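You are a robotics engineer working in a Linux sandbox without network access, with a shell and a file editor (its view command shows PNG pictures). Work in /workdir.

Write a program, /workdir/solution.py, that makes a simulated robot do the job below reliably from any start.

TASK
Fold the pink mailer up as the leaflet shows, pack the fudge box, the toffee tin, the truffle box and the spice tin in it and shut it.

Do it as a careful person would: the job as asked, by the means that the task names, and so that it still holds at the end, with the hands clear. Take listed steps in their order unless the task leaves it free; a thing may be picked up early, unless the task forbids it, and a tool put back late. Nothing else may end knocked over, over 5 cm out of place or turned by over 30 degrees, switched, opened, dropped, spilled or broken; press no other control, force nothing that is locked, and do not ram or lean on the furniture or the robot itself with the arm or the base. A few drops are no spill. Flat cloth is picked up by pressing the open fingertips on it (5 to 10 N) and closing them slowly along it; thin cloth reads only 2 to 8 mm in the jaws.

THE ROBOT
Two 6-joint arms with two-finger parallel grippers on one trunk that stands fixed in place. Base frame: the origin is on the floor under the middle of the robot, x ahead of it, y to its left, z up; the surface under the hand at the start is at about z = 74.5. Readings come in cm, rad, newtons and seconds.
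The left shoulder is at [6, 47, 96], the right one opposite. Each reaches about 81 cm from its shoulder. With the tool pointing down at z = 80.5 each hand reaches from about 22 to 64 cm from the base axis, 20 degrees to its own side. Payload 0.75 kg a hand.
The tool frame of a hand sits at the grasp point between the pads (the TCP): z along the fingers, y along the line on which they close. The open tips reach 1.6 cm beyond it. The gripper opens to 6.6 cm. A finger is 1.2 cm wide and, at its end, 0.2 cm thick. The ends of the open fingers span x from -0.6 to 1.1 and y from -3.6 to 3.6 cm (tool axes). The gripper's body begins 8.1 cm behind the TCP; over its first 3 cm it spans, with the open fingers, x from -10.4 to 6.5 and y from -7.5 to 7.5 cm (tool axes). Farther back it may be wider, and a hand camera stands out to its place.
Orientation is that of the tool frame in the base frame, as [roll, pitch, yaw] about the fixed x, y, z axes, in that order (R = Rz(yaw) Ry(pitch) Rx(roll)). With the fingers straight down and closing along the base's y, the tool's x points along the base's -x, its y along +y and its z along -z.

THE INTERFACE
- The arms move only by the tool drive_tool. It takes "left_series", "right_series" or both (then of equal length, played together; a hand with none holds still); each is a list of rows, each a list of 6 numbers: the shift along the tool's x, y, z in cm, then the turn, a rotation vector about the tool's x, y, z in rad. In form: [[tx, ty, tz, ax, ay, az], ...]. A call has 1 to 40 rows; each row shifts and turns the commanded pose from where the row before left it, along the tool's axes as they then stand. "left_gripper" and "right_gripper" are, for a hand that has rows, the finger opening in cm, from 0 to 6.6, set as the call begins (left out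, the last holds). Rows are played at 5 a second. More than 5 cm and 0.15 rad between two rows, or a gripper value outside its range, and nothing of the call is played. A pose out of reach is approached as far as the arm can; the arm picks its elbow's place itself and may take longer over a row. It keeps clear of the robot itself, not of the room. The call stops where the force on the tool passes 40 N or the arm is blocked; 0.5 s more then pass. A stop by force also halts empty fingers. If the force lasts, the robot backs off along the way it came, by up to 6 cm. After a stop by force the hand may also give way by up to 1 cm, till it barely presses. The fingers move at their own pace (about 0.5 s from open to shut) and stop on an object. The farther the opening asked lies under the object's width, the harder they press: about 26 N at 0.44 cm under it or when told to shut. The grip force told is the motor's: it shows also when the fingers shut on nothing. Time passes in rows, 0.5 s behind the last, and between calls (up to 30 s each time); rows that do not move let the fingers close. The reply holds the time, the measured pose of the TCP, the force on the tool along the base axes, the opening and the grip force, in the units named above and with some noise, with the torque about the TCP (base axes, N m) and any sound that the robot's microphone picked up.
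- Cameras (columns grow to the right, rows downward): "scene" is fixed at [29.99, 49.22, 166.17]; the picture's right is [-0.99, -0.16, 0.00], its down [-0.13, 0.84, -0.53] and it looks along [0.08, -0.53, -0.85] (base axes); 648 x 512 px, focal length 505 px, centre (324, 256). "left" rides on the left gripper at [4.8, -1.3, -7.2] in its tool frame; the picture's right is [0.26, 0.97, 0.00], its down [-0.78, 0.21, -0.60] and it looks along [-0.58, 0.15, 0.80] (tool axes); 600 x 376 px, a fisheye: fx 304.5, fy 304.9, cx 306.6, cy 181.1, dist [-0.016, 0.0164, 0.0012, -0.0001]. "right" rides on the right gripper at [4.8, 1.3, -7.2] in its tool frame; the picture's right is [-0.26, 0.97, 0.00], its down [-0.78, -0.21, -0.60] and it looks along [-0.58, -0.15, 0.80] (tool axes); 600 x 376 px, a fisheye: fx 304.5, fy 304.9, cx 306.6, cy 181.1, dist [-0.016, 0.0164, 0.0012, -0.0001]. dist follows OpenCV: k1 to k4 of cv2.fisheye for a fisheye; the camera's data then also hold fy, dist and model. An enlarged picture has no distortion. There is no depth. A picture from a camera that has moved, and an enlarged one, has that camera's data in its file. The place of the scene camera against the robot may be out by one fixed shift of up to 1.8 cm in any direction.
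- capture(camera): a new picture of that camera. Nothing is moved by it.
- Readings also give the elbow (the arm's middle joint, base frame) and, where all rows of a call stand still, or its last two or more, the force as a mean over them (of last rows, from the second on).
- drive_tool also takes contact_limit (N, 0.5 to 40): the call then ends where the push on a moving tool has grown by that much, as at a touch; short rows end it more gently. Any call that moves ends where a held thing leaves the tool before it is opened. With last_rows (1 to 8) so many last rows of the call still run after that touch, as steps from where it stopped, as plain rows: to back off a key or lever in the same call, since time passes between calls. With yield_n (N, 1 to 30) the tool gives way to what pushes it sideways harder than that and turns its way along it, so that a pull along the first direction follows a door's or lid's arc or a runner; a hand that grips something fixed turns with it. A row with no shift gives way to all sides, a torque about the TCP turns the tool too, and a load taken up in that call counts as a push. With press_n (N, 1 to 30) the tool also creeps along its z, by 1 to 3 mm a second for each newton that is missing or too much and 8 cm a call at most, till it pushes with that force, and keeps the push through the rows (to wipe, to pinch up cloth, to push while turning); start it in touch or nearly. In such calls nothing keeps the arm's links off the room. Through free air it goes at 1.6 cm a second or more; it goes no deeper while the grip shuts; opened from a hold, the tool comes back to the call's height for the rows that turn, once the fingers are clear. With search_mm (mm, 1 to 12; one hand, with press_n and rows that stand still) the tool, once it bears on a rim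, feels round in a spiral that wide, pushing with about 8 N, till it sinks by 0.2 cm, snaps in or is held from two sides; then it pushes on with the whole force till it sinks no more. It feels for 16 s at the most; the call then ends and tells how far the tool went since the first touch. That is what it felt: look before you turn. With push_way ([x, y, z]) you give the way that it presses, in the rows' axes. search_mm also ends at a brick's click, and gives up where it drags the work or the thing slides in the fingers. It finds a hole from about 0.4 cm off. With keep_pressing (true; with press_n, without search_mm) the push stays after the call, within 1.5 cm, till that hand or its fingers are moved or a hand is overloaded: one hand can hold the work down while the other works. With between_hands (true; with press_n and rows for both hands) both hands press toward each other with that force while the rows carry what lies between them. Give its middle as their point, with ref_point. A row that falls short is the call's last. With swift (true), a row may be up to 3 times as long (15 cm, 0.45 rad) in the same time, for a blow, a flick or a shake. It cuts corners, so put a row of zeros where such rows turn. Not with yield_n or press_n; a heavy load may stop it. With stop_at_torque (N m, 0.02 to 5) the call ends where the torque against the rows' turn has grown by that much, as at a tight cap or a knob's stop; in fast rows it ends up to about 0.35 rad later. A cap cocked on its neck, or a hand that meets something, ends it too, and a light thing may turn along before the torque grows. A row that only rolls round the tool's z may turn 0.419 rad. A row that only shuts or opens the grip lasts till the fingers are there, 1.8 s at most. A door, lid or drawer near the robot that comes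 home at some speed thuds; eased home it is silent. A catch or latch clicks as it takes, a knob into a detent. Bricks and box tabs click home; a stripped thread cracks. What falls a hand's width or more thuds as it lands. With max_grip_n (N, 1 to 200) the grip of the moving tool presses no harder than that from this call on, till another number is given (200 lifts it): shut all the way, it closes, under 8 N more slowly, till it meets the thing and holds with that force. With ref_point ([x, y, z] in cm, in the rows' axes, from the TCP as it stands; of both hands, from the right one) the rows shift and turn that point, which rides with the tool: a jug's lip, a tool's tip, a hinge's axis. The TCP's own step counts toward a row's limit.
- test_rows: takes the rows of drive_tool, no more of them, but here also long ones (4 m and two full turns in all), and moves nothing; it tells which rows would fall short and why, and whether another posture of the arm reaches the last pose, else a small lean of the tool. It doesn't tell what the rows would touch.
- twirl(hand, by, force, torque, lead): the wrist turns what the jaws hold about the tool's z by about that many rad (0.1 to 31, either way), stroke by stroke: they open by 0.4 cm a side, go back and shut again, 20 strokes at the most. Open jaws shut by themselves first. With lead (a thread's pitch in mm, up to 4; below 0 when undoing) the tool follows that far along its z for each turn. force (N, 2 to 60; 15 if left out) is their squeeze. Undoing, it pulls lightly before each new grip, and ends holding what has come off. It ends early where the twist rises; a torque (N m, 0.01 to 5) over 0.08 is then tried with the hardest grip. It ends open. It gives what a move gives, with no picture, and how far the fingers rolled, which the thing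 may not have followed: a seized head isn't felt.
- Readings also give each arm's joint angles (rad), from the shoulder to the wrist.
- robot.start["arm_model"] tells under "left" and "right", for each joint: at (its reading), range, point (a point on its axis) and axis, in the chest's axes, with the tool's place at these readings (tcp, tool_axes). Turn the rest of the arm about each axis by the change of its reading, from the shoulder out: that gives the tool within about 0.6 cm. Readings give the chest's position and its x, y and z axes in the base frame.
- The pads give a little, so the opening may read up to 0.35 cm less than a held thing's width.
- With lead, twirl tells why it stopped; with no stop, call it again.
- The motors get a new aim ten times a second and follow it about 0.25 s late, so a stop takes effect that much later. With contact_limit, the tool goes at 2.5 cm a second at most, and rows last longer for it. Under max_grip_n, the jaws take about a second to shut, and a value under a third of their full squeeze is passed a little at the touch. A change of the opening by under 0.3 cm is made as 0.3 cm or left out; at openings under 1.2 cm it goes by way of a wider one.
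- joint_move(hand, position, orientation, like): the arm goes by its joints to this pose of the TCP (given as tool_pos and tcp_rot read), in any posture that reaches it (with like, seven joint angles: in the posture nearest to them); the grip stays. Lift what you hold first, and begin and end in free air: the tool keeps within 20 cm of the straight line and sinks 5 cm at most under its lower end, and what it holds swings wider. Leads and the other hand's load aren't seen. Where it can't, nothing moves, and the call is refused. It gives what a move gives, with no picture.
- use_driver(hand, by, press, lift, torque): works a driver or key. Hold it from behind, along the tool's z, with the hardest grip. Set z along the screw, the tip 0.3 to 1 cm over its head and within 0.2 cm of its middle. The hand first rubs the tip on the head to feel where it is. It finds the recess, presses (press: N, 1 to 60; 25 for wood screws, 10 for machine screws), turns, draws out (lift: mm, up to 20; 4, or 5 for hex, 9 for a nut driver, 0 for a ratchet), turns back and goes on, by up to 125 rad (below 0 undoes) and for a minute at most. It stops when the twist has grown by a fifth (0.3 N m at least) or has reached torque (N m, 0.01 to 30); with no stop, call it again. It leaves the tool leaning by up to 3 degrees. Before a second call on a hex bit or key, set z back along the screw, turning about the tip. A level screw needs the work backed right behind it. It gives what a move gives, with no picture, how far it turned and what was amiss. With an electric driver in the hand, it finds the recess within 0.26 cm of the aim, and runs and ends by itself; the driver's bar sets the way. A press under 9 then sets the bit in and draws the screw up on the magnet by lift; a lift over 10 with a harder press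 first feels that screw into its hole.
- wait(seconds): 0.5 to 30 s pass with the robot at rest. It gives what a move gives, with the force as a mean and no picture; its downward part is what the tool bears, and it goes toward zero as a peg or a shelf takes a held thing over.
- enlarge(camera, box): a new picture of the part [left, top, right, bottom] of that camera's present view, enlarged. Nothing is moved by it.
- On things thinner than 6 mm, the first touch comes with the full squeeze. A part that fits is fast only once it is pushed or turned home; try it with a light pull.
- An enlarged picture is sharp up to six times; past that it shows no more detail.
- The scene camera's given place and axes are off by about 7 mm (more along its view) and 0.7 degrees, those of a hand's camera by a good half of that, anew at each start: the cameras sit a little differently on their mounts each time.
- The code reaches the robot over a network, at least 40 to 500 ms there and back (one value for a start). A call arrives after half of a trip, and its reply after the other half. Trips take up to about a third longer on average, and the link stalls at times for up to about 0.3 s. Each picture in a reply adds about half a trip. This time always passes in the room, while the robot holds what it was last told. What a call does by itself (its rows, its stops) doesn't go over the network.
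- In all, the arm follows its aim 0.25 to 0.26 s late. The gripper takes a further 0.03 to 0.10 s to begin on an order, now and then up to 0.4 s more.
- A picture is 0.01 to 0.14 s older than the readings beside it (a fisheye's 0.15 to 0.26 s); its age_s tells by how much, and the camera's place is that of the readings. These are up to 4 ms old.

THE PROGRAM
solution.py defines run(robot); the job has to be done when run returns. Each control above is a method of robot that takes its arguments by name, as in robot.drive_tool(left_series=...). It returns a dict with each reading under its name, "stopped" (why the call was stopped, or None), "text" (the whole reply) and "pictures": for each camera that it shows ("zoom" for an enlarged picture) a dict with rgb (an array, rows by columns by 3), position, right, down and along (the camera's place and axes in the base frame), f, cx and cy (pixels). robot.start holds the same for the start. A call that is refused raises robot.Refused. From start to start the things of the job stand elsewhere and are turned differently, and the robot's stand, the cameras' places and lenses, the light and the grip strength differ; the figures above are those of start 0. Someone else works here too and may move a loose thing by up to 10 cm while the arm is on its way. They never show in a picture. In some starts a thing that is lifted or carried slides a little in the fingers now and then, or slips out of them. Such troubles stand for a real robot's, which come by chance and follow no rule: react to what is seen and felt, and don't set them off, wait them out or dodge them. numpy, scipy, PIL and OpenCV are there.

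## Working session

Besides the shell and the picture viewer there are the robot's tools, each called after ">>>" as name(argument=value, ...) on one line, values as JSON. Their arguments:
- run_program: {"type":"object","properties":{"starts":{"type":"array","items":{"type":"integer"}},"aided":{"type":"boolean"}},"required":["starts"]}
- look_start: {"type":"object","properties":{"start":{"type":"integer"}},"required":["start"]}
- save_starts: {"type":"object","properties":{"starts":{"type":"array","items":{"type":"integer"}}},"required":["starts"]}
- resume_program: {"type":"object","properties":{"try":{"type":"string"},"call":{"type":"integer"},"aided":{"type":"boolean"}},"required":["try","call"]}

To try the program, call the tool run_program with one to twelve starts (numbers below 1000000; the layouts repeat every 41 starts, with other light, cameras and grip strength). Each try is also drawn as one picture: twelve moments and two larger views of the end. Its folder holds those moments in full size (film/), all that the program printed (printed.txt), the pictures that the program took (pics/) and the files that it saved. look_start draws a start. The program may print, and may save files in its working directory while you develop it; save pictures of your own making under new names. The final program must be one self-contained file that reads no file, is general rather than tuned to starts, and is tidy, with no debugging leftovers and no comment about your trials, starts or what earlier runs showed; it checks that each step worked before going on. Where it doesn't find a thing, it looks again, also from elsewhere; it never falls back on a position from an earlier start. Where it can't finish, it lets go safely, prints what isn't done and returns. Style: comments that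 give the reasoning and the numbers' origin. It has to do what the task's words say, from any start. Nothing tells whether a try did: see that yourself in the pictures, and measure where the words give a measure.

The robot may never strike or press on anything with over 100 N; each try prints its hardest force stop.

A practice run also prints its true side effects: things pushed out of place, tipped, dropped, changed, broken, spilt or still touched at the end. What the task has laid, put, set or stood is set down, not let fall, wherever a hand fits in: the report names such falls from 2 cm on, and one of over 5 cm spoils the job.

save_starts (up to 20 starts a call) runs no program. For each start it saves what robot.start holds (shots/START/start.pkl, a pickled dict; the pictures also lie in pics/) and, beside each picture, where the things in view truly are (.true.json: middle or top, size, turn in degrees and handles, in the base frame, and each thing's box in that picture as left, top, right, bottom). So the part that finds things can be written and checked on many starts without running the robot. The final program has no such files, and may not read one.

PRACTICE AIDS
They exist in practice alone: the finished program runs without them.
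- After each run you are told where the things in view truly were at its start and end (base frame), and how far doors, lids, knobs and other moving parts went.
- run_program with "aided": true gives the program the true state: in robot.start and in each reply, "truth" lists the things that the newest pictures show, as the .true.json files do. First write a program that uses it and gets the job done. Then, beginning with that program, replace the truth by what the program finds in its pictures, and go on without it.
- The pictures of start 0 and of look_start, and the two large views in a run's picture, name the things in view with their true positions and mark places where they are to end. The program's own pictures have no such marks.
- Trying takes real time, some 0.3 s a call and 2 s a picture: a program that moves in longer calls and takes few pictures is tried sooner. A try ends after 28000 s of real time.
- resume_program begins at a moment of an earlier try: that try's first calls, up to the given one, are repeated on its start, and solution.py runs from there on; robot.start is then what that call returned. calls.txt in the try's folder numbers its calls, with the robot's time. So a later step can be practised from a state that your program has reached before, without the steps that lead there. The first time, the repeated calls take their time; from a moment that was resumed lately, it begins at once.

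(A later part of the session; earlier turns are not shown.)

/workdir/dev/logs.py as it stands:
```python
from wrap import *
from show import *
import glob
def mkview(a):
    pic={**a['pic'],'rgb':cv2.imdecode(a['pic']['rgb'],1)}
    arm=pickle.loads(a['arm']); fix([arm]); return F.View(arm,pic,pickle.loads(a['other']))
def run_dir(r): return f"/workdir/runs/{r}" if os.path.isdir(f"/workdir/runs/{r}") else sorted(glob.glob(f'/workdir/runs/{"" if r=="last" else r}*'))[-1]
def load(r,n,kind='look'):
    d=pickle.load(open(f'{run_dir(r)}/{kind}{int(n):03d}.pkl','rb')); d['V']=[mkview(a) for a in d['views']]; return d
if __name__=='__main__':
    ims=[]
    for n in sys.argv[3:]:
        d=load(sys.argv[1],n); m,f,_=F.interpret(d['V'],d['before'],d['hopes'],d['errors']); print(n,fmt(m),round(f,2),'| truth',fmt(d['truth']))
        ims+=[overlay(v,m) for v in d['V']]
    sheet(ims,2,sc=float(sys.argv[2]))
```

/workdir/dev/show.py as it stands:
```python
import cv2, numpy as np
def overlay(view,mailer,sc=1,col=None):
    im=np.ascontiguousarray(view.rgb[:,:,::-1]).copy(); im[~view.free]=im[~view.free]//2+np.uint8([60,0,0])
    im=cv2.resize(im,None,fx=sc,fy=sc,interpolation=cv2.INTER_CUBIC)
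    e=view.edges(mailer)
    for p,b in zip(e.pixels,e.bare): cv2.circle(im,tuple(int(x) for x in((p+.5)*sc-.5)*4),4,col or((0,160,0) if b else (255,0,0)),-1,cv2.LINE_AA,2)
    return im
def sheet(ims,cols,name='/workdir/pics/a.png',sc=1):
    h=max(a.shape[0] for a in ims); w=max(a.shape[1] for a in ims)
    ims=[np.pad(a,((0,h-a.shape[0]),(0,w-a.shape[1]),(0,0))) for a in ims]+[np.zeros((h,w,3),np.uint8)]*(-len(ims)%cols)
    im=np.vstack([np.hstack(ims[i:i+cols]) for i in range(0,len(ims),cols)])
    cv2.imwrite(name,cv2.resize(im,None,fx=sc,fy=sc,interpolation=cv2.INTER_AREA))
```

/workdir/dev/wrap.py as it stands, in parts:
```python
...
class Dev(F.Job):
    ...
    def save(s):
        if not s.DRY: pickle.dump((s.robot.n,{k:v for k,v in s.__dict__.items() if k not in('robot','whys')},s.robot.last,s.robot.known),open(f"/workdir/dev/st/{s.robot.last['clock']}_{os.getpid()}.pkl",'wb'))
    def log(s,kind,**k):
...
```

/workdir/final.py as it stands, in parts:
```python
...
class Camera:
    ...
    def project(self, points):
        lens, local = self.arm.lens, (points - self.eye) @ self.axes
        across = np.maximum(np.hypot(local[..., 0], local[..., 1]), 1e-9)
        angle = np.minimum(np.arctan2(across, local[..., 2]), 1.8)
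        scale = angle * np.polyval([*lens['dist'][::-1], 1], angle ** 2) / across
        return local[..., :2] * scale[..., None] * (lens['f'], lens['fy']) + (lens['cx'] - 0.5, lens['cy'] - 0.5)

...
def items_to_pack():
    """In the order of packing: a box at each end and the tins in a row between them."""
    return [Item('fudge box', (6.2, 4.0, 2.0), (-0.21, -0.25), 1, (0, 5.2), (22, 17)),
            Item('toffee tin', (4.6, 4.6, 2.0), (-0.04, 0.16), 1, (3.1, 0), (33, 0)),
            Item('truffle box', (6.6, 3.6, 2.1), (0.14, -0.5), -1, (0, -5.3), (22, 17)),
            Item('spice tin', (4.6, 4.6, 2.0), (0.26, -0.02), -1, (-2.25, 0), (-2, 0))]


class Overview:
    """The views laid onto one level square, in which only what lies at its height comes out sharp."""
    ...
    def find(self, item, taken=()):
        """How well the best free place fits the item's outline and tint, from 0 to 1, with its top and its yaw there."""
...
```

>>> run_program(starts=[19,26,29,60,67,70], aided=true)

```text
start 19: the program ran to its end; ended at 248 s after 105 calls; force stops 0; side effects: none; picture: runs/152_start19/film.png
truly, at the start (base frame, cm): pink mailer middle [23.0, 6.0, 74.6], turned -94.0 degrees; fudge box middle [41.4, 44.6, 76.3], turned -100.0 degrees; pink mailer inside top [23.4, 6.0, 74.8], turned -94.0 degrees; toffee tin middle [50.2, 42.4, 76.3], turned -111.0 degrees; truffle box middle [44.3, -33.9, 76.3], turned 29.0 degrees; spice tin middle [40.4, -25.8, 76.3], turned 18.0 degrees; pink mailer right back ear middle [30.6, -6.0, 74.6], turned to 0.0 degrees (shut 90.0, open 0.0); pink mailer right lid wing middle [39.2, -5.5, 74.6], turned to 0.0 degrees (shut 90.0, open 0.0); pink mailer right outer wall middle [22.1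, -6.2, 74.6], turned to -0.0 degrees (shut 90.0, open 0.0); pink mailer right wall top middle [21.9, -9.4, 74.6], turned to 0.0 degrees (shut 90.0, open 0.0); pink mailer lid middle [39.9, 4.8, 74.6], turned to -0.0 degrees (shut 90.0, open 0.0); pink mailer right inner wall middle [21.7, -12.6, 74.6], turned to 0.0 degrees (shut 90.0, open 0.0); pink mailer back wall middle [31.5, 5.4, 74.6], turned to -0.0 degrees (shut 90.0, open 0.0); first sweets board middle [45.8, 43.5, 74.9], turned -104.0 degrees; pink mailer tuck flap middle [47.9, 4.3, 74.6], turned to -0.0 degrees (shut 90.0, open 0.0); pink mailer left lid wing middle [40.7, 15.1, 74.6], turned to 0.0 degrees (shut 90.0, open 0.0)
truly, at the end (base frame, cm): pink mailer middle [36.4, 8.3, 74.7], turned -90.0 degrees; fudge box middle [41.4, 44.6, 76.3], turned -100.0 degrees; pink mailer inside top [36.8, 8.3, 74.8], turned -90.0 degrees; toffee tin middle [50.2, 42.4, 76.3], turned -111.0 degrees; truffle box middle [44.3, -33.9, 76.3], turned 29.0 degrees; spice tin middle [40.4, -25.8, 76.3], turned 18.0 degrees; pink mailer left inner wall middle [36.4, 26.9, 74.7], turned to 0.1 degrees (shut 90.0, open 0.0); pink mailer left wall top middle [36.4, 23.8, 74.7], turned to -0.1 degrees (shut 90.0, open 0.0); pink mailer right lid wing middle [49.6, -2.1, 83.1], turned to 0.0 degrees (shut 90.0, open 0.0); pink mailer left back ear middle [43.9, 19.7, 76.7], turned to 0.4 degrees (shut 90.0, open 0.0); pink mailer left outer wall middle [36.4, 20.5, 74.7], turned to 0.0 degrees (shut 90.0, open 0.0); pink mailer right back ear middle [43.7, -3.2, 76.8], turned to 2.7 degrees (shut 90.0, open 0.0); pink mailer left lid wing middle [49.7, 18.5, 83.1], turned to 0.6 degrees (shut 90.0, open 0.0); pink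 mailer right wall top middle [36.3, -7.2, 74.7], turned to -0.1 degrees (shut 90.0, open 0.0); pink mailer right outer wall middle [36.3, -4.0, 74.7], turned to 0.0 degrees (shut 90.0, open 0.0); pink mailer right inner wall middle [36.3, -10.4, 74.6], turned to 0.1 degrees (shut 90.0, open 0.0)
truly, parts that move: pink mailer right back ear turns from 90 (shut) to 0 (open) degrees: 0 at the start, 0 to 45.3 on the way, 2.7 at the end; pink mailer right lid wing turns from 90 (shut) to 0 (open) degrees: 0 at the start, 0 to 0 on the way, 0 at the end; pink mailer right outer wall turns from 90 (shut) to 0 (open) degrees: -0 at the start, -0 to 1.4 on the way, 0 at the end; pink mailer right wall top turns from 90 (shut) to 0 (open) degrees: 0 at the start, -0.1 to 0 on the way, -0.1 at the end; pink mailer lid turns from 90 (shut) to 0 (open) degrees: -0 at the start, -1 to -0 on the way, -1 at the end; pink mailer right inner wall turns from 90 (shut) to 0 (open) degrees: 0 at the start, 0 to 0.2 on the way, 0.1 at the end; pink mailer back wall turns from 90 (shut) to 0 (open) degrees: -0 at the start, -0 to 62.2 on the way, 56.1 at the end; pink mailer tuck flap turns from 90 (shut) to 0 (open) degrees: -0 at the start, -0 to -0 on the way, -0 at the end
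drag 0:  105 t247 [36.4,8.3,0]  | 0.78 [ 0.  -0.6 -0.7] 
 END 105 247.2
 cpu 31

start 26: the program ran to its end; ended at 177 s after 82 calls; force stops 0; side effects: none; picture: runs/152_start26/film.png
truly, at the start (base frame, cm): pink mailer middle [22.6, 2.3, 74.6], turned -84.0 degrees; fudge box middle [40.1, 35.4, 76.3], turned -158.0 degrees; pink mailer inside top [23.0, 2.3, 74.8], turned -84.0 degrees; toffee tin middle [42.9, 26.8, 76.3], turned -169.0 degrees; truffle box middle [39.6, -31.2, 76.3], turned -116.0 degrees; spice tin middle [47.4, -35.7, 76.3], turned -127.0 degrees; pink mailer left back ear middle [29.7, 14.6, 74.6], turned to 0.0 degrees (shut 90.0, open 0.0); pink mailer left lid wing middle [38.4, 14.4, 74.6], turned to 0.0 degrees (shut 90.0, open 0.0); pink mailer back wall middle [31.1, 3.2, 74.6], turned to -0.0 degrees (shut 90.0, open 0.0); pink mailer lid middle [39.5, 4.1, 74.6], turned to -0.0 degrees (shut 90.0, open 0.0); pink mailer left outer wall middle [21.3, 14.5, 74.6], turned to -0.0 degrees (shut 90.0, open 0.0); pink mailer left wall top middle [20.9, 17.7, 74.6], turned to 0.0 degrees (shut 90.0, open 0.0); pink mailer left inner wall middle [20.6, 20.8, 74.6], turned to 0.0 degrees (shut 90.0, open 0.0); pink mailer tuck flap middle [47.4, 5.0, 74.6], turned to -0.0 degrees (shut 90.0, open 0.0); first sweets board middle [41.5, 31.1, 74.9], turned -162.0 degrees; pink mailer right back ear middle [32.2, -8.2, 74.6], turned to 0.0 degrees (shut 90.0, open 0.0)
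truly, at the end (base frame, cm): pink mailer middle [36.6, 0.0, 74.6], turned -81.0 degrees; fudge box middle [40.1, 35.4, 76.3], turned -158.0 degrees; pink mailer inside top [37.0, 0.0, 74.8], turned -81.0 degrees; toffee tin middle [42.9, 26.8, 76.3], turned -169.0 degrees; truffle box middle [39.6, -31.2, 76.3], turned -116.0 degrees; spice tin middle [47.4, -35.7, 76.3], turned -127.0 degrees; pink mailer left wall top middle [34.1, 15.3, 74.7], turned to -0.1 degrees (shut 90.0, open 0.0); pink mailer left inner wall middle [33.6, 18.4, 74.7], turned to 0.1 degrees (shut 90.0, open 0.0); pink mailer left outer wall middle [34.6, 12.1, 74.7], turned to 0.0 degrees (shut 90.0, open 0.0); pink mailer left front ear middle [26.5, 10.0, 74.7], turned to 1.2 degrees (shut 90.0, open 0.0); pink mailer right inner wall middle [39.5, -18.5, 74.7], turned to 0.1 degrees (shut 90.0, open 0.0); pink mailer left back ear middle [42.2, 12.5, 76.7], turned to 0.1 degrees (shut 90.0, open 0.0); pink mailer right wall top middle [39.0, -15.3, 74.7], turned to -0.1 degrees (shut 90.0, open 0.0); second sweets board middle [43.5, -33.4, 74.9], turned -120.0 degrees; pink mailer right outer wall middle [38.5, -12.1, 74.7], turned to 0.0 degrees (shut 90.0, open 0.0); pink mailer left lid wing middle [48.1, 12.2, 83.1], turned to 0.1 degrees (shut 90.0, open 0.0)
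truly, parts that move: pink mailer left back ear turns from 90 (shut) to 0 (open) degrees: 0 at the start, 0 to 0.1 on the way, 0.1 at the end; pink mailer left lid wing turns from 90 (shut) to 0 (open) degrees: 0 at the start, 0 to 0.1 on the way, 0.1 at the end; pink mailer back wall turns from 90 (shut) to 0 (open) degrees: -0 at the start, -0 to 62.2 on the way, 52.2 at the end; pink mailer lid turns from 90 (shut) to 0 (open) degrees: -0 at the start, -0.2 to 0.8 on the way, 0.8 at the end; pink mailer left outer wall turns from 90 (shut) to 0 (open) degrees: -0 at the start, -7.9 to 1.6 on the way, 0 at the end; pink mailer left wall top turns from 90 (shut) to 0 (open) degrees: 0 at the start, -0.3 to 2.5 on the way, -0.1 at the end; pink mailer left inner wall turns from 90 (shut) to 0 (open) degrees: 0 at the start, 0 to 4.3 on the way, 0.1 at the end; pink mailer tuck flap turns from 90 (shut) to 0 (open) degrees: -0 at the start, -0 to -0 on the way, -0 at the end
drag 0:  82 t176 [36.6,0.0,9]  | 0.81  
 END 82 176.3
 cpu 25

start 29: the program ran to its end; ended at 215 s after 85 calls; force stops 0; side effects: none; picture: runs/152_start29/film.png
truly, at the start (base frame, cm): pink mailer middle [23.9, -5.6, 74.6], turned -87.0 degrees; fudge box middle [48.0, 32.6, 76.3], turned 73.0 degrees; pink mailer inside top [24.3, -5.6, 74.8], turned -87.0 degrees; toffee tin middle [39.6, 35.8, 76.3], turned 62.0 degrees; truffle box middle [35.2, -43.9, 76.3], turned -95.0 degrees; spice tin middle [44.1, -45.3, 76.3], turned -106.0 degrees; pink mailer left back ear middle [31.7, 6.3, 74.6], turned to 0.0 degrees (shut 90.0, open 0.0); pink mailer left lid wing middle [40.3, 5.6, 74.6], turned to 0.0 degrees (shut 90.0, open 0.0); pink mailer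 left outer wall middle [23.2, 6.6, 74.6], turned to -0.0 degrees (shut 90.0, open 0.0); pink mailer left wall top middle [23.0, 9.8, 74.6], turned to 0.0 degrees (shut 90.0, open 0.0); pink mailer right back ear middle [33.0, -16.6, 74.6], turned to 0.0 degrees (shut 90.0, open 0.0); pink mailer left inner wall middle [22.9, 13.0, 74.6], turned to 0.0 degrees (shut 90.0, open 0.0); pink mailer right lid wing middle [41.5, -15.0, 74.6], turned to 0.0 degrees (shut 90.0, open 0.0); pink mailer right inner wall middle [25.0, -24.3, 74.6], turned to 0.0 degrees (shut 90.0, open 0.0); pink mailer back wall middle [32.5, -5.1, 74.6], turned to -0.0 degrees (shut 90.0, open 0.0); pink mailer right wall top middle [24.8, -21.1, 74.6], turned to 0.0 degrees (shut 90.0, open 0.0)
truly, at the end (base frame, cm): pink mailer middle [35.9, 0.1, 74.6], turned -90.0 degrees; fudge box middle [48.0, 32.6, 76.3], turned 73.0 degrees; pink mailer inside top [36.3, 0.1, 74.8], turned -90.0 degrees; toffee tin middle [39.6, 35.8, 76.3], turned 62.0 degrees; truffle box middle [35.2, -43.9, 76.3], turned -95.0 degrees; spice tin middle [44.1, -45.3, 76.3], turned -106.0 degrees; pink mailer left inner wall middle [35.9, 18.8, 74.7], turned to 0.1 degrees (shut 90.0, open 0.0); pink mailer left wall top middle [35.9, 15.6, 74.7], turned to -0.1 degrees (shut 90.0, open 0.0); pink mailer left back ear middle [43.3, 11.5, 76.8], turned to 3.1 degrees (shut 90.0, open 0.0); pink mailer left outer wall middle [35.9, 12.3, 74.7], turned to 0.0 degrees (shut 90.0, open 0.0); pink mailer right lid wing middle [49.1, -10.3, 83.1], turned to 0.0 degrees (shut 90.0, open 0.0); pink mailer left lid wing middle [49.2, 10.4, 83.1], turned to 0.1 degrees (shut 90.0, open 0.0); pink mailer right back ear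 middle [43.3, -11.4, 76.7], turned to 0.0 degrees (shut 90.0, open 0.0); pink mailer right wall top middle [35.8, -15.4, 74.7], turned to -0.1 degrees (shut 90.0, open 0.0); pink mailer right inner wall middle [35.8, -18.6, 74.7], turned to 0.1 degrees (shut 90.0, open 0.0); pink mailer right outer wall middle [35.8, -12.2, 74.7], turned to 0.0 degrees (shut 90.0, open 0.0)
truly, parts that move: pink mailer left back ear turns from 90 (shut) to 0 (open) degrees: 0 at the start, 0 to 50.5 on the way, 3.1 at the end; pink mailer left lid wing turns from 90 (shut) to 0 (open) degrees: 0 at the start, 0 to 0.1 on the way, 0.1 at the end; pink mailer left outer wall turns from 90 (shut) to 0 (open) degrees: -0 at the start, -0 to 1.4 on the way, 0 at the end; pink mailer left wall top turns from 90 (shut) to 0 (open) degrees: 0 at the start, -0.2 to 0.1 on the way, -0.1 at the end; pink mailer right back ear turns from 90 (shut) to 0 (open) degrees: 0 at the start, 0 to 0 on the way, 0 at the end; pink mailer left inner wall turns from 90 (shut) to 0 (open) degrees: 0 at the start, 0 to 0.2 on the way, 0.1 at the end; pink mailer right lid wing turns from 90 (shut) to 0 (open) degrees: 0 at the start, 0 to 0 on the way, 0 at the end; pink mailer right inner wall turns from 90 (shut) to 0 (open) degrees: 0 at the start, 0 to 2.9 on the way, 0.1 at the end
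drag 0:  85 t214 [35.9,0.1,0]  | 0.80  
 END 85 213.7
 cpu 26

start 60: the program ran to its end; ended at 286 s after 124 calls; force stops 1, the hardest at 48 N; side effects: none; picture: runs/152_start60/film.png
truly, at the start (base frame, cm): pink mailer middle [23.0, 6.0, 74.6], turned -94.0 degrees; fudge box middle [41.4, 44.6, 76.3], turned -100.0 degrees; pink mailer inside top [23.4, 6.0, 74.8], turned -94.0 degrees; toffee tin middle [50.1, 42.4, 76.3], turned -111.0 degrees; truffle box middle [44.3, -33.9, 76.3], turned 29.0 degrees; spice tin middle [40.4, -25.8, 76.3], turned 18.0 degrees; pink mailer left lid wing middle [40.7, 15.1, 74.6], turned to 0.0 degrees (shut 90.0, open 0.0); first sweets board middle [45.8, 43.5, 74.9], turned -104.0 degrees; pink mailer left back ear middle [32.2, 16.9, 74.6], turned to 0.0 degrees (shut 90.0, open 0.0); pink mailer left inner wall middle [24.3, 24.7, 74.6], turned to 0.0 degrees (shut 90.0, open 0.0); pink mailer right back ear middle [30.6, -6.0, 74.6], turned to 0.0 degrees (shut 90.0, open 0.0); pink mailer left wall top middle [24.1, 21.5, 74.6], turned to 0.0 degrees (shut 90.0, open 0.0); pink mailer right lid wing middle [39.2, -5.5, 74.6], turned to 0.0 degrees (shut 90.0, open 0.0); pink mailer left outer wall middle [23.9, 18.3, 74.6], turned to -0.0 degrees (shut 90.0, open 0.0); pink mailer right wall top middle [21.9, -9.4, 74.6], turned to 0.0 degrees (shut 90.0, open 0.0); pink mailer right inner wall middle [21.7, -12.6, 74.6], turned to 0.0 degrees (shut 90.0, open 0.0)
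truly, at the end (base frame, cm): pink mailer middle [36.2, 8.1, 74.7], turned -89.0 degrees; fudge box middle [41.4, 44.6, 76.3], turned -100.0 degrees; pink mailer inside top [36.6, 8.1, 74.8], turned -89.0 degrees; toffee tin middle [50.1, 42.4, 76.3], turned -111.0 degrees; truffle box middle [44.3, -33.9, 76.3], turned 29.0 degrees; spice tin middle [40.4, -25.8, 76.3], turned 18.0 degrees; pink mailer left inner wall middle [36.1, 26.8, 74.7], turned to 0.1 degrees (shut 90.0, open 0.0); pink mailer left wall top middle [36.1, 23.6, 74.7], turned to -0.1 degrees (shut 90.0, open 0.0); pink mailer left back ear middle [43.6, 19.7, 76.7], turned to 0.0 degrees (shut 90.0, open 0.0); pink mailer right lid wing middle [49.7, -2.1, 83.1], turned to 0.0 degrees (shut 90.0, open 0.0); pink mailer left outer wall middle [36.1, 20.4, 74.7], turned to 0.0 degrees (shut 90.0, open 0.0); pink mailer right back ear middle [43.8, -3.3, 76.8], turned to 3.6 degrees (shut 90.0, open 0.0); pink mailer left lid wing middle [49.4, 18.6, 83.1], turned to 0.1 degrees (shut 90.0, open 0.0); pink mailer right wall top middle [36.4, -7.4, 74.7], turned to -0.1 degrees (shut 90.0, open 0.0); pink mailer right outer wall middle [36.4, -4.1, 74.7], turned to 0.0 degrees (shut 90.0, open 0.0); pink mailer right inner wall middle [36.4, -10.5, 74.7], turned to 0.1 degrees (shut 90.0, open 0.0)
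truly, parts that move: pink mailer left lid wing turns from 90 (shut) to 0 (open) degrees: 0 at the start, 0 to 0.1 on the way, 0.1 at the end; pink mailer left back ear turns from 90 (shut) to 0 (open) degrees: 0 at the start, 0 to 0 on the way, 0 at the end; pink mailer left inner wall turns from 90 (shut) to 0 (open) degrees: 0 at the start, 0 to 2.6 on the way, 0.1 at the end; pink mailer right back ear turns from 90 (shut) to 0 (open) degrees: 0 at the start, 0 to 61.3 on the way, 3.6 at the end; pink mailer left wall top turns from 90 (shut) to 0 (open) degrees: 0 at the start, -0.3 to 1.4 on the way, -0.1 at the end; pink mailer right lid wing turns from 90 (shut) to 0 (open) degrees: 0 at the start, 0 to 0 on the way, 0 at the end; pink mailer left outer wall turns from 90 (shut) to 0 (open) degrees: -0 at the start, -5.4 to -0 on the way, 0 at the end; pink mailer right wall top turns from 90 (shut) to 0 (open) degrees: 0 at the start, -0.1 to 0 on the way, -0.1 at the end
drag 1:  124 t285 [36.2,8.1,1]  | 0.83  
 END 124 285.0
 cpu 34

start 67: the program ran to its end; ended at 90 s after 43 calls; force stops 0; side effects: none; picture: runs/152_start67/film.png
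truly, at the start (base frame, cm): pink mailer middle [22.6, 2.3, 74.6], turned -84.0 degrees; fudge box middle [40.1, 35.4, 76.3], turned -158.0 degrees; pink mailer inside top [23.0, 2.3, 74.8], turned -84.0 degrees; toffee tin middle [42.9, 26.8, 76.3], turned -169.0 degrees; truffle box middle [39.6, -31.2, 76.3], turned -116.0 degrees; spice tin middle [47.4, -35.6, 76.3], turned -127.0 degrees; pink mailer right back ear middle [32.2, -8.2, 74.6], turned to 0.0 degrees (shut 90.0, open 0.0); pink mailer right lid wing middle [40.7, -6.1, 74.6], turned to 0.0 degrees (shut 90.0, open 0.0); pink mailer right inner wall middle [24.6, -16.3, 74.6], turned to 0.0 degrees (shut 90.0, open 0.0); pink mailer right wall top middle [24.3, -13.1, 74.6], turned to 0.0 degrees (shut 90.0, open 0.0); second sweets board middle [43.5, -33.4, 74.9], turned -120.0 degrees; pink mailer right outer wall middle [23.9, -9.9, 74.6], turned to -0.0 degrees (shut 90.0, open 0.0); pink mailer left back ear middle [29.7, 14.6, 74.6], turned to 0.0 degrees (shut 90.0, open 0.0); pink mailer left lid wing middle [38.4, 14.4, 74.6], turned to 0.0 degrees (shut 90.0, open 0.0); pink mailer left outer wall middle [21.3, 14.5, 74.6], turned to -0.0 degrees (shut 90.0, open 0.0); pink mailer back wall middle [31.1, 3.2, 74.6], turned to -0.0 degrees (shut 90.0, open 0.0)
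truly, at the end (base frame, cm): pink mailer middle [22.6, 2.3, 74.6], turned -84.0 degrees; fudge box middle [40.1, 35.4, 76.3], turned -158.0 degrees; pink mailer inside top [23.0, 2.3, 74.8], turned -84.0 degrees; toffee tin middle [42.9, 26.8, 76.3], turned -169.0 degrees; truffle box middle [39.6, -31.2, 76.3], turned -116.0 degrees; spice tin middle [47.4, -35.6, 76.3], turned -127.0 degrees; second sweets board middle [43.5, -33.4, 74.9], turned -120.0 degrees; first sweets board middle [41.5, 31.1, 74.9], turned -162.0 degrees; pink mailer left inner wall middle [20.6, 20.8, 74.6], turned to 0.0 degrees (shut 90.0, open 0.0); pink mailer right inner wall middle [24.6, -16.3, 74.6], turned to 0.0 degrees (shut 90.0, open 0.0); pink mailer left wall top middle [20.9, 17.7, 74.6], turned to 0.0 degrees (shut 90.0, open 0.0); pink mailer left back ear middle [29.7, 14.6, 74.6], turned to 0.0 degrees (shut 90.0, open 0.0); pink mailer left lid wing middle [38.4, 14.4, 74.6], turned to 0.0 degrees (shut 90.0, open 0.0); pink mailer left outer wall middle [21.3, 14.5, 74.6], turned to -0.0 degrees (shut 90.0, open 0.0); pink mailer right wall top middle [24.3, -13.1, 74.6], turned to 0.0 degrees (shut 90.0, open 0.0)
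truly, parts that move: pink mailer right back ear turns from 90 (shut) to 0 (open) degrees: 0 at the start, 0 to 0 on the way, 0 at the end; pink mailer right lid wing turns from 90 (shut) to 0 (open) degrees: 0 at the start, 0 to 0 on the way, 0 at the end; pink mailer right inner wall turns from 90 (shut) to 0 (open) degrees: 0 at the start, 0 to 0 on the way, 0 at the end; pink mailer right wall top turns from 90 (shut) to 0 (open) degrees: 0 at the start, 0 to 0 on the way, 0 at the end; pink mailer right outer wall turns from 90 (shut) to 0 (open) degrees: -0 at the start, -0 to -0 on the way, -0 at the end; pink mailer left back ear turns from 90 (shut) to 0 (open) degrees: 0 at the start, 0 to 0 on the way, 0 at the end; pink mailer left lid wing turns from 90 (shut) to 0 (open) degrees: 0 at the start, 0 to 0 on the way, 0 at the end; pink mailer left outer wall turns from 90 (shut) to 0 (open) degrees: -0 at the start, -0 to -0 on the way, -0 at the end
   [ 0.2  0.  -0.2  0.4  1.4 -0.4] [-0.6 -0.3  0.1] lag [[0, -14, -4, 0, -6, -9], [4, 15, 9, 0, 1, 3]]
 GAVE UP the fudge box was not found
 cpu 35

start 70: the program ran to its end; ended at 208 s after 82 calls; force stops 0; side effects: none; picture: runs/152_start70/film.png
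truly, at the start (base frame, cm): pink mailer middle [23.9, -5.6, 74.6], turned -87.0 degrees; fudge box middle [48.0, 32.6, 76.3], turned 73.0 degrees; pink mailer inside top [24.3, -5.6, 74.8], turned -87.0 degrees; toffee tin middle [39.6, 35.8, 76.3], turned 62.0 degrees; truffle box middle [35.2, -43.9, 76.3], turned -95.0 degrees; spice tin middle [44.1, -45.3, 76.3], turned -106.0 degrees; pink mailer left back ear middle [31.7, 6.3, 74.6], turned to 0.0 degrees (shut 90.0, open 0.0); pink mailer left lid wing middle [40.3, 5.6, 74.6], turned to 0.0 degrees (shut 90.0, open 0.0); pink mailer back wall middle [32.5, -5.1, 74.6], turned to -0.0 degrees (shut 90.0, open 0.0); pink mailer left outer wall middle [23.2, 6.6, 74.6], turned to -0.0 degrees (shut 90.0, open 0.0); pink mailer lid middle [40.8, -4.7, 74.6], turned to -0.0 degrees (shut 90.0, open 0.0); pink mailer left wall top middle [23.0, 9.8, 74.6], turned to 0.0 degrees (shut 90.0, open 0.0); pink mailer left inner wall middle [22.9, 13.0, 74.6], turned to 0.0 degrees (shut 90.0, open 0.0); pink mailer tuck flap middle [48.8, -4.2, 74.6], turned to -0.0 degrees (shut 90.0, open 0.0); pink mailer left front ear middle [14.9, 5.3, 74.6], turned to -0.0 degrees (shut 90.0, open 0.0); pink mailer right lid wing middle [41.5, -15.0, 74.6], turned to 0.0 degrees (shut 90.0, open 0.0)
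truly, at the end (base frame, cm): pink mailer middle [35.3, -0.4, 74.7], turned -90.0 degrees; fudge box middle [48.0, 32.6, 76.3], turned 73.0 degrees; pink mailer inside top [35.7, -0.4, 74.8], turned -90.0 degrees; toffee tin middle [39.6, 35.8, 76.3], turned 62.0 degrees; truffle box middle [35.2, -43.9, 76.3], turned -95.0 degrees; spice tin middle [44.1, -45.3, 76.3], turned -106.0 degrees; pink mailer right back ear middle [42.8, -11.9, 76.7], turned to 0.0 degrees (shut 90.0, open 0.0); pink mailer right inner wall middle [35.3, -19.1, 74.6], turned to 0.1 degrees (shut 90.0, open 0.0); pink mailer right wall top middle [35.3, -15.9, 74.7], turned to -0.1 degrees (shut 90.0, open 0.0); pink mailer right outer wall middle [35.3, -12.7, 74.7], turned to 0.0 degrees (shut 90.0, open 0.0); pink mailer right lid wing middle [48.5, -10.8, 83.2], turned to 0.0 degrees (shut 90.0, open 0.0); pink mailer left lid wing middle [48.6, 9.9, 83.2], turned to 0.0 degrees (shut 90.0, open 0.0); pink mailer left back ear middle [42.8, 11.0, 76.8], turned to 3.0 degrees (shut 90.0, open 0.0); pink mailer left wall top middle [35.4, 15.1, 74.7], turned to -0.1 degrees (shut 90.0, open 0.0); pink mailer left inner wall middle [35.4, 18.2, 74.7], turned to 0.1 degrees (shut 90.0, open 0.0); pink mailer left outer wall middle [35.4, 11.8, 74.7], turned to 0.0 degrees (shut 90.0, open 0.0)
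truly, parts that move: pink mailer left back ear turns from 90 (shut) to 0 (open) degrees: 0 at the start, 0 to 45.9 on the way, 3 at the end; pink mailer left lid wing turns from 90 (shut) to 0 (open) degrees: 0 at the start, 0 to 0 on the way, 0 at the end; pink mailer back wall turns from 90 (shut) to 0 (open) degrees: -0 at the start, -0 to 63.1 on the way, 55.9 at the end; pink mailer left outer wall turns from 90 (shut) to 0 (open) degrees: -0 at the start, -0 to 0.8 on the way, 0 at the end; pink mailer lid turns from 90 (shut) to 0 (open) degrees: -0 at the start, -0.4 to -0 on the way, -0.4 at the end; pink mailer left wall top turns from 90 (shut) to 0 (open) degrees: 0 at the start, -0.1 to 0 on the way, -0.1 at the end; pink mailer left inner wall turns from 90 (shut) to 0 (open) degrees: 0 at the start, 0 to 0.1 on the way, 0.1 at the end; pink mailer tuck flap turns from 90 (shut) to 0 (open) degrees: -0 at the start, -0 to -0 on the way, -0 at the end
drag 0:  82 t207 [35.3,-0.4,0]  | 0.80 [ 0.5  0.1 -0.8] 
 END 82 206.9
 cpu 25
```

```bash
cd /workdir; for s in 19 26 29 60 70; do echo == $s; grep -v "^   \[" runs/152_start$s/log.txt | cut -c1-200; done; cat runs/152_start67/log.txt; ls runs/152_start67 runs/152_start67/pics; ls dev/*.py tools/*
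```

```text
== 19
calibrated 21 46.6 [23.1  5.7 -4.8] [23.0,6.0,-4] 
scan 4 [ 0.7 -0.7] [ 0.6 -0.7] [-0.5 -0.4] [ 0.3 -0.4]
pry 0 l1.2 l0.3 r1.1 r0.3:  47 t103 [23.0,6.4,-4]  | 0.80  
pry 1 l1.2 l0.4 r1.1 r0.4:  67 t146 [22.7,7.7,-4] RB=12 | 0.80  
tilt 2 l1.3 l0.4 r1.1:  79 t178 [22.7,7.9,-3] back=39~ RB=3 | 0.78  
drag 3:  86 t198 [32.2,6.4,-1]  | 0.77 [-0.  -0.5 -0.3] 
tilt 4 l2.2 r1.2:  98 t229 [31.5,6.4,-2] back=51~ | 0.78 [-0.  -0.6 -0.2] 
drag 0:  105 t247 [36.4,8.3,0]  | 0.78 [ 0.  -0.6 -0.7] 
END 105 247.2
cpu 31
== 26
calibrated 18 28.1 [22.2  2.3  6.4] [22.6,2.3,6] 
scan 4 [-0.1  0. ] [ 0.2 -0.1] [-0.3  0.1] [0.3 0.1]
pry 0 l1.5 l0.3 r1.5 r0.3:  44 t81 [22.7,2.5,7] RB=23 | 0.83 [-0.5 -0.1 -0. ] 
tilt 1 l1.5 l0.4 r1.5:  56 t108 [22.7,2.7,7] back=39~ RB=3 | 0.81 [-0.5 -0.1  0.2] 
drag 2:  63 t127 [31.0,0.2,0]  | 0.81  
tilt 3 l2.1 r2.0:  75 t157 [30.3,0.2,-2] back=53~ | 0.80 [-0.5  0.   0.4] 
drag 0:  82 t176 [36.6,0.0,9]  | 0.81  
END 82 176.3
cpu 25
== 29
calibrated 21 49.9 [24.1 -5.6  2.7] [23.9,-5.6,3] 
scan 4 [ 0.1 -0.4] [ 0.3 -0.2] [0.  0.1] [-0. -0.]
pry 0 l1.1 l0.3 r1.2 r0.3:  47 t111 [24.0,-5.8,3] LB=24 | 0.82  
tilt 1 l1.1 r1.2 r0.4:  59 t144 [24.0,-5.8,3] back=37~ LB=6 | 0.80  
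drag 2:  66 t164 [31.9,-0.7,1]  | 0.74  
tilt 3 l1.5 r1.7:  78 t196 [31.5,-0.7,2] back=51~ | 0.74  
drag 0:  85 t214 [35.9,0.1,0]  | 0.80  
END 85 213.7
cpu 26
== 60
calibrated 21 48.2 [23.1  5.8 -4.5] [23.0,6.0,-4] 
scan 4 [ 0.5 -0.5] [ 0.6 -0.5] [-0.5 -0.2] [-0.5 -0.1]
pry 0 l1.2 l0.3 r1.1 r0.3:  47 t106 [23.1,7.6,-3]  | 0.86  
pry 1 l1.3 l0.4 r1.1 r0.4:  67 t150 [23.2,7.8,-3] RB=29 | 0.85  
tilt 2 l1.3 l0.3 r1.1:  79 t182 [23.3,8.0,-2] back=39~ RB=4 | 0.77  
   NOTE 80 right handow 16 (row 16: the arm would meet the robot's body; short by 0.4 cm and 0.0 rad)
drag 3: Trying again: an arm fell short
   NOTE 85 stopped in row 5 (right hand): the arm was blocked (arm near the robot
 87 t196 [23.3,8.0,-2]  | 0.79  
drag 4:    anchor left [ 12 -39 -20  27 -15 -15] [ 3 -4 -7  5 -9 -4]
   anchor right [  4  13 -11  -1  10   0] [ 1 13 -2 -3  5  3]
 96 t215 [32.0,6.6,2]  | 0.78  
tilt 5 l2.6 r1.2:  108 t247 [31.6,6.9,3] back=51~ | 0.77 [ 0.1 -0.5 -0.1] 
   NOTE 110
drag 0: Trying again: stopped in row 7 (left hand): the force on the tool passed its limit at 48 N (the readings are from after the stop); the commanded pose is now the measured one
 117 t270 [31.7,6.9,3]  | 0.83  
drag 1:  124 t285 [36.2,8.1,1]  | 0.83  
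END 124 285.0
cpu 34
== 70
calibrated 18 34.2 [24.3 -5.5  2.9] [23.9,-5.6,3] 
scan 4 [ 0.4 -0.3] [ 0.5 -0.2] [0.2 0.1] [ 0.1 -0. ]
pry 0 l1.1 l0.3 r1.2 r0.3:  44 t96 [24.0,-5.9,3] LB=23 | 0.81  
tilt 1 l1.1 r1.2 r0.4:  56 t130 [24.1,-5.9,2] back=38~ LB=5 | 0.74 [ 0.5  0.2 -0.2] 
drag 2:  63 t150 [31.2,-1.2,2]  | 0.70  
tilt 3 l1.6 r1.7:  75 t184 [30.7,-1.2,3] back=52~ | 0.78 [ 0.5  0.2 -0.2] 
drag 0:  82 t207 [35.3,-0.4,0]  | 0.80 [ 0.5  0.1 -0.8] 
END 82 206.9
cpu 25
calibrated 18 30.4 [22.1  2.2  6.3] [22.6,2.3,6] 
   [ 0.4 -0.2 -0.3 -2.1  1.7  0.3] [-0.5  0.3  0.3] lag [[-5, -18, -8, -8, -4, -2], [3, 12, 7, 6, 9, -2]]
   [ 0.2  0.  -0.2  0.4  1.4 -0.4] [-0.6 -0.3  0.1] lag [[0, -14, -4, 0, -6, -9], [4, 15, 9, 0, 1, 3]]
GAVE UP the fudge box was not found
cpu 35
runs/152_start67:
cal018.pkl
calls.txt
film
film.png
final_used.txt
log.txt
pics
printed.txt
solution.py
survey039.pkl

runs/152_start67/pics:
000_left.json
000_left.png
000_right.json
000_right.png
000_scene.json
000_scene.png
002_left.json
002_left.png
003_right.json
003_right.png
006_left.json
006_left.png
007_right.json
007_right.png
011_left.json
011_left.png
014_left.json
014_left.png
015_right.json
015_right.png
017_left.json
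017_left.png
018_right.json
018_right.png
021_left.json
021_left.png
022_right.json
022_right.png
024_left.json
024_left.png
025_right.json
025_right.png
028_left.json
028_left.png
029_right.json
029_right.png
032_left.json
032_left.png
033_right.json
033_right.png
036_left.json
036_left.png
037_right.json
037_right.png
040_left.json
040_left.png
041_right.json
041_right.png
044_left.json
044_left.png
045_right.json
045_right.png
048_left.json
048_left.png
049_right.json
049_right.png
dev/6_fold_sweep.py
dev/7_close_old.py
dev/arm.py
dev/calcheck.py
dev/digest.py
dev/ed.py
dev/exp.py
dev/final_run140.py
dev/final_run148.py
dev/itemcol.py
dev/itemshow.py
dev/itemtest.py
dev/itemtrack.py
dev/job.py
dev/lib.py
dev/lid_p4.py
dev/lidtest.py
dev/logs.py
dev/model.py
dev/motion.py
dev/ops.py
dev/plan.py
dev/pry2.py
dev/prytest.py
dev/show.py
dev/tips.py
dev/vistest.py
dev/wrap.py
tools/build.sh
tools/cal1.py
tools/cal2.py
tools/dry.py
tools/dry0.py
tools/lay.py
tools/mont.py
tools/packed.py
tools/py
tools/stub.sh
tools/top.py
tools/ut.py
tools/v1.py
```

```bash
cd /workdir; cat dev/itemtest.py | head -40; cat dev/itemshow.py | head -30; cat > /tmp/w/t3.py <<'EOF'
import sys; sys.path.insert(0,'/workdir/dev')
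from logs import *
d=load('152_start67',39,'survey'); V=d['V']; T={t['name']:t for t in d['truth']}; it=F.items_to_pack()[0]
P=np.array(T['fudge box']['centre'])+Z; print(P,T['fudge box']['yaw'],len(V))
ims=[]
for v in V:
    px=v.project(P[None])[0]; print(px, v.wood*100)
    if 0<px[0]<600 and 0<px[1]<376:
        im=v.rgb.copy(); ims.append(im)
for k in range(2,len(V)+1,2):
    vs=V[:k][-8:]
    O=F.Overview(vs,np.r_[42,36,F.BOARD_TOP+2],24); m,top,yaw=O.find(it,[np.array(T['toffee tin']['centre'])])
    m2,top2,yaw2=F.Overview(vs,np.r_[P[:2],F.BOARD_TOP+2],1.7).find(it)
    print(k,round(m,2),top,yaw,'| at truth',round(m2,2),top2,yaw2,'need',F.GOOD_MATCH+F.PALE_DOUBT/len(vs))
sheet(ims[:6],2,sc=1.0)
EOF
tools/py /tmp/w/t3.py
```

```text
from logs import *
for f in sorted(glob.glob('/workdir/runs/1[2-9]*/survey*.pkl')+glob.glob('/workdir/runs/1[2-9]*/item*.pkl')):
    if len(sys.argv)>1 and not any(a in f for a in sys.argv[1:]): continue
    d=pickle.load(open(f,'rb')); V=[mkview(a) for a in d['views']]; T={t['name']:t for t in d['truth']}; out=f[14:-4]; t0=time.time()
    for it in F.items_to_pack():
        if d.get('name',it.name)!=it.name or it.name not in T: continue
        t=T[it.name]; c=np.array(t['centre']); W=[v for v in V if v.arm.side==it.side]
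        o=F.Overview(W,np.array([42,35*it.side,77.3]),24) if 'survey' in f else F.Overview(W,np.r_[c[:2]+(2,-3),77.3],12)
        sc,top,yaw=o.find(it); o.edges[:,np.hypot(*(np.indices(o.edges.shape[1:])*.2+(o.first-c[:2])[:,None,None]))<4.2]=0
        out+=f' | {it.name[:3]} {sc:.2f}/{o.find(it)[0]:.2f} {top[:2]-c[:2]}'+('' if it.is_round else f" {(yaw-t['yaw']+90)%180-90:.0f}")
    print(out,f'{time.time()-t0:.1f}s',[v.wood.round(2).tolist() for v in V[:0]])
from logs import *
ims=[]
for r,n,k in(('125_start12',25,'survey'),('125_start3',27,'survey'),('124',335,'item'),('124',350,'item'),('124',364,'item'),('124',379,'item')):
    d=load(r,n,k); ims+=[v.rgb for v in d['V']]
sheet(ims,3,sc=0.85)
[40.1 35.4 77.3] -158.0 14
[281.3 148.8] [ 0.4 28.7]
[674.4  79.4] [20.6 28.7]
[280.2 107. ] [ 0.1 19.2]
[ 370.4 -353.7] [21.1 29.5]
[305.9  40.3] [ 0.5 31. ]
[ 533.9 -167.2] [19.8 28.3]
[222.1 177.2] [ 1.1 12.6]
[ 427.8 -278.1] [19.3 28. ]
[348.6 230.7] [ 0.2 19.7]
[590.6 -78. ] [20.2 29.2]
[400.7 217.3] [ 2.  34.1]
[ 464.7 -220.7] [21.3 30.4]
[266.5 -13.6] [ 0.2 21.3]
[ 384.6 -404.5] [20.7 27.9]
2 0.19 [39.6 35.2 77.3] 27.0 | at truth 0.19 [39.7 35.2 77.3] 20.0 need 0.57
4 0.2 [39.7 35.2 77.3] 26.0 | at truth 0.19 [39.7 35.2 77.3] 20.0 need 0.495
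6 0.23 [39.7 35.1 77.3] 25.0 | at truth 0.23 [39.7 35.4 77.3] 25.0 need 0.47
8 0.25 [39.7 35.2 77.3] 26.0 | at truth 0.24 [39.7 35.4 77.3] 26.0 need 0.45749999999999996
10 0.23 [56.3 15.8 77.3] 74.0 | at truth 0.21 [39.9 35.3 77.3] 26.0 need 0.45749999999999996
12 0.25 [39.8 35.3 77.3] 23.0 | at truth 0.25 [39.9 35.3 77.3] 23.0 need 0.45749999999999996
14 0.27 [56.  15.5 77.3] 88.0 | at truth 0.24 [39.9 35.3 77.3] 23.0 need 0.45749999999999996
```

View /workdir/pics/a.png

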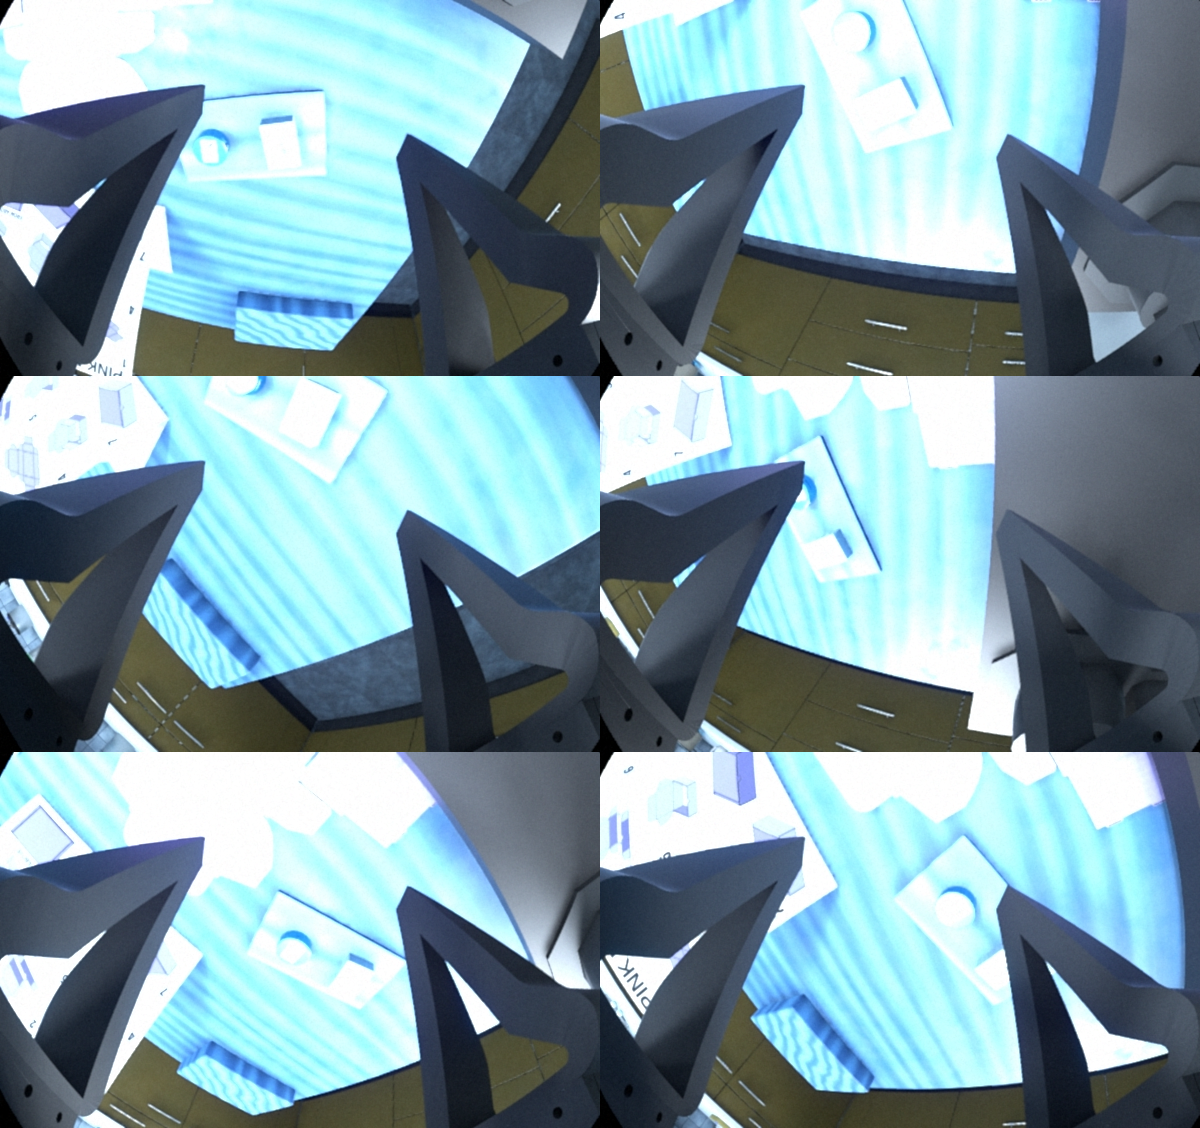

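```bash
cd /workdir; sed -n 1,125p src/2_vision.py
```

```text
# ------------------------------------------------------------------------- seeing the mailer

# The estimate is one vector: the mailer's place and angles, then twelve errors of each arm.
MAILER_SIZE = 3 + len(CREASES)
ARM_ERRORS = np.r_[np.radians([0.5, 0.5, 0.5, 1.5, 1.5, 2.5]), 0.3, 0.3, 0.3, np.radians([0.35, 0.35, 0.35])]
VIEW_ERRORS = np.r_[0.07, 0.07, 0.07, np.radians([0.25, 0.25, 0.25])]     # what the arm's errors leave unexplained
Sighting = namedtuple('Sighting', 'mailer found doubts')
BALL = np.array([unit(way) for way in itertools.product((-1, 0, 1), repeat=3) if any(way)])


class Camera:
    """A hand camera at given joint readings, with what it has in sight there."""

    def __init__(self, arm, joints, others=()):
        self.arm, self.joints = arm, joints.copy()
        self.place(arm.errors)
        self.free = self.uncovered(others)

    def place(self, errors):
        """Sets the camera's pose for these errors of the six joints and of the camera's mount."""
        q = self.joints + errors[:6]
        position, axes = pose_of(self.arm.side, q)
        self.eye = position + axes @ (self.arm.mount[0] + errors[6:9])
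        self.axes = axes @ matrix_of(errors[9:]) @ self.arm.mount[1]
        self.twists = np.r_[joint_twists(self.arm.side, q), twists(axes.T), twists(axes.T, self.eye)]

    def project(self, points):
        lens, local = self.arm.lens, (points - self.eye) @ self.axes
        across = np.maximum(np.hypot(local[..., 0], local[..., 1]), 1e-9)
        angle = np.minimum(np.arctan2(across, local[..., 2]), 1.8)
        scale = angle * np.polyval([*lens['dist'][::-1], 1], angle ** 2) / across
        return local[..., :2] * scale[..., None] * (lens['f'], lens['fy']) + (lens['cx'] - 0.5, lens['cy'] - 0.5)

    def uncovered(self, others):
        """Marks the pixels that neither the hand's own fingers nor the other arm cover."""
        covered = np.zeros(self.arm.lens['size'], np.uint8)
        centres, radii = arm_balls(self.arm.side, (self.joints + self.arm.errors[:6])[None], OPEN)
        pixels = self.project(centres[0, :24, None] + (radii[:24, None, None] + 0.1) * BALL)
        outlines = list(pixels.reshape(2, -1, 2))
        for other in others:
            centres, radii = arm_balls(other.side, other.q[None], other.opening)
            ahead = (centres[0] - self.eye) @ self.axes[:, 2] > 2
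            outlines += list(self.project(centres[0, ahead, None] + (radii[ahead, None, None] + 0.5) * BALL))
        for outline in outlines:
            cv2.fillConvexPoly(covered, cv2.convexHull(outline.astype(np.int32)), 1)
        return cv2.dilate(covered, np.ones((7, 7), np.uint8)) == 0

    def sample(self, image, pixels, order=1):
        return map_coordinates(image, [pixels[..., 1], pixels[..., 0]], order=order, mode='constant')

    def depths(self, frames, points):
        """For each panel the share of the way to each point at which the ray meets it, else infinity."""
        turns, shifts = frames
        eyes = np.einsum('ki,kij->kj', self.eye - shifts, turns)[:, None]
        rays = (points - self.eye) @ turns
        share = (CARD / 2 - eyes[..., 2]) / np.where(rays[..., 2] == 0, 1e-9, rays[..., 2])
        met = panel_at(eyes[..., :2] + share[..., None] * rays[..., :2]) == np.arange(len(NAMES))[:, None]
        return np.where(met & (share > 0), share, np.inf)

    def clear_of_slab(self, points):
        """Whether the rays to these points stay above the slab as far as they run behind its face."""
        face, top, rays = SLAB_FACE + 0.5, SLAB_TOP + 0.5, points - self.eye
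        share = (face - self.eye[0]) / np.where(rays[:, 0] == 0, 1e-9, rays[:, 0])
        grazing = (share > 0) & (share < 1) & (self.eye[2] + share * rays[:, 2] < top)
        return ~grazing & ((points[:, 0] > face) | (points[:, 2] > top))

    def edges(self, mailer):
        """The cut edges and sharp creases in sight, each on the face that its panel shows."""
        frames = turns, shifts = mailer.frames()
        folds = np.abs(np.r_[90, mailer.vector()[3:]])
        chosen = np.flatnonzero(folds[EDGE_CREASE] > 35)
        panel = EDGE_PANEL[chosen]
        faces = np.einsum('ki,ki->k', self.eye - shifts, turns[:, :, 2]) > CARD / 2
        points = np.einsum('nij,nj->ni', turns[panel], np.c_[EDGE_POINT[chosen], CARD * faces[panel]]) + shifts[panel]
        pixels = self.project(points)
        seen = self.sample(self.free, pixels, 0) & self.clear_of_slab(points)
        chosen, panel, points, pixels = chosen[seen], panel[seen], points[seen], pixels[seen]
        depths = self.depths(frames, points)
        depths[panel, np.arange(len(panel))] = np.inf
        seen = depths.min(0, initial=np.inf) > 0.996
        chosen, panel, points, pixels = chosen[seen], panel[seen], points[seen], pixels[seen]
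        along, out = (np.einsum('nij,nj->ni', turns[panel, :, :2], way[chosen]) for way in (EDGE_ALONG, EDGE_OUT))
        tangent = self.project(points + 0.1 * along) - pixels
        length = np.maximum(np.linalg.norm(tangent, axis=1), 1e-6)
        normals = tangent[:, ::-1] * (1, -1) / length[:, None]
        widths = ((self.project(points + 0.1 * out) - pixels) * normals).sum(1)
        normals *= np.where(widths < 0, -1, 1)[:, None]
        sideways = np.cross(points - self.eye, along)
        sideways *= (0.5 * np.sign((sideways * out).sum(1)) / np.linalg.norm(sideways, axis=1))[:, None]
        bare = np.isinf(self.depths(frames, points + sideways).min(0, initial=np.inf))
        weights = np.minimum(length, 1.2) * np.where(EDGE_CREASE[chosen] > 0, np.where(bare, 0.7, 0.3), 1)
        return Edges(panel, points, pixels, normals, bare, weights * np.clip(np.abs(widths) / 0.25, 0.3, 1))

    def rates(self, mailer, edges):
        """Pixels by which each edge moves across itself for a unit of the mailer's vector and of the arm's errors."""
        moved = self.project(edges.points[:, None] + 0.01 * np.eye(3)) - edges.pixels[:, None]
        rates = 100 * np.einsum('nij,nj->ni', moved, edges.normals)
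        rates = np.c_[rates, np.cross(edges.points, rates)]
        moves = np.c_[np.ones((len(rates), 3)), MOVES_WITH[edges.panel, 1:]]
        return rates @ mailer.twists().T * moves, -rates @ self.twists.T

    def information(self, mailer):
        """The inverse covariance of the mailer's vector that a picture from here would give."""
        edges = self.edges(mailer)
        by_mailer, by_camera = self.rates(mailer, edges)
        rates = np.c_[by_mailer, by_camera[:, 6:]]
        full = rates.T @ (rates * (edges.weights * np.where(edges.bare, 0.1, 0.03))[:, None])
        shared, own = full[:MAILER_SIZE, MAILER_SIZE:], full[MAILER_SIZE:, MAILER_SIZE:] + np.diag((1.5 * VIEW_ERRORS) ** -2)
        return full[:MAILER_SIZE, :MAILER_SIZE] - shared @ np.linalg.solve(own, shared.T)


class View(Camera):
    """A picture of a hand camera, prepared for finding the card in it."""

    def __init__(self, arm, picture, other):
        super().__init__(arm, arm.measured, [other])
        self.rgb = picture['rgb']
        smooth = cv2.GaussianBlur(self.rgb.astype(np.float32), (0, 0), 0.8)
        self.logs = np.log(smooth + 25)         # ratios of colours hardly change with the light
        self.pinkness, self.brightness = self.logs @ np.float32((1, -2, 1)), self.logs.mean(2)
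        self.free &= smooth.max(2) > 12
        red, green, blue = smooth.transpose(2, 0, 1)
        hue = (0.36 * (red - green) - (green - blue)) / (np.ptp(smooth, axis=2) + 10)    # card > 0 > wood
        wooden = self.free & (hue < -0.1) & (smooth[..., 0] > 90)
```

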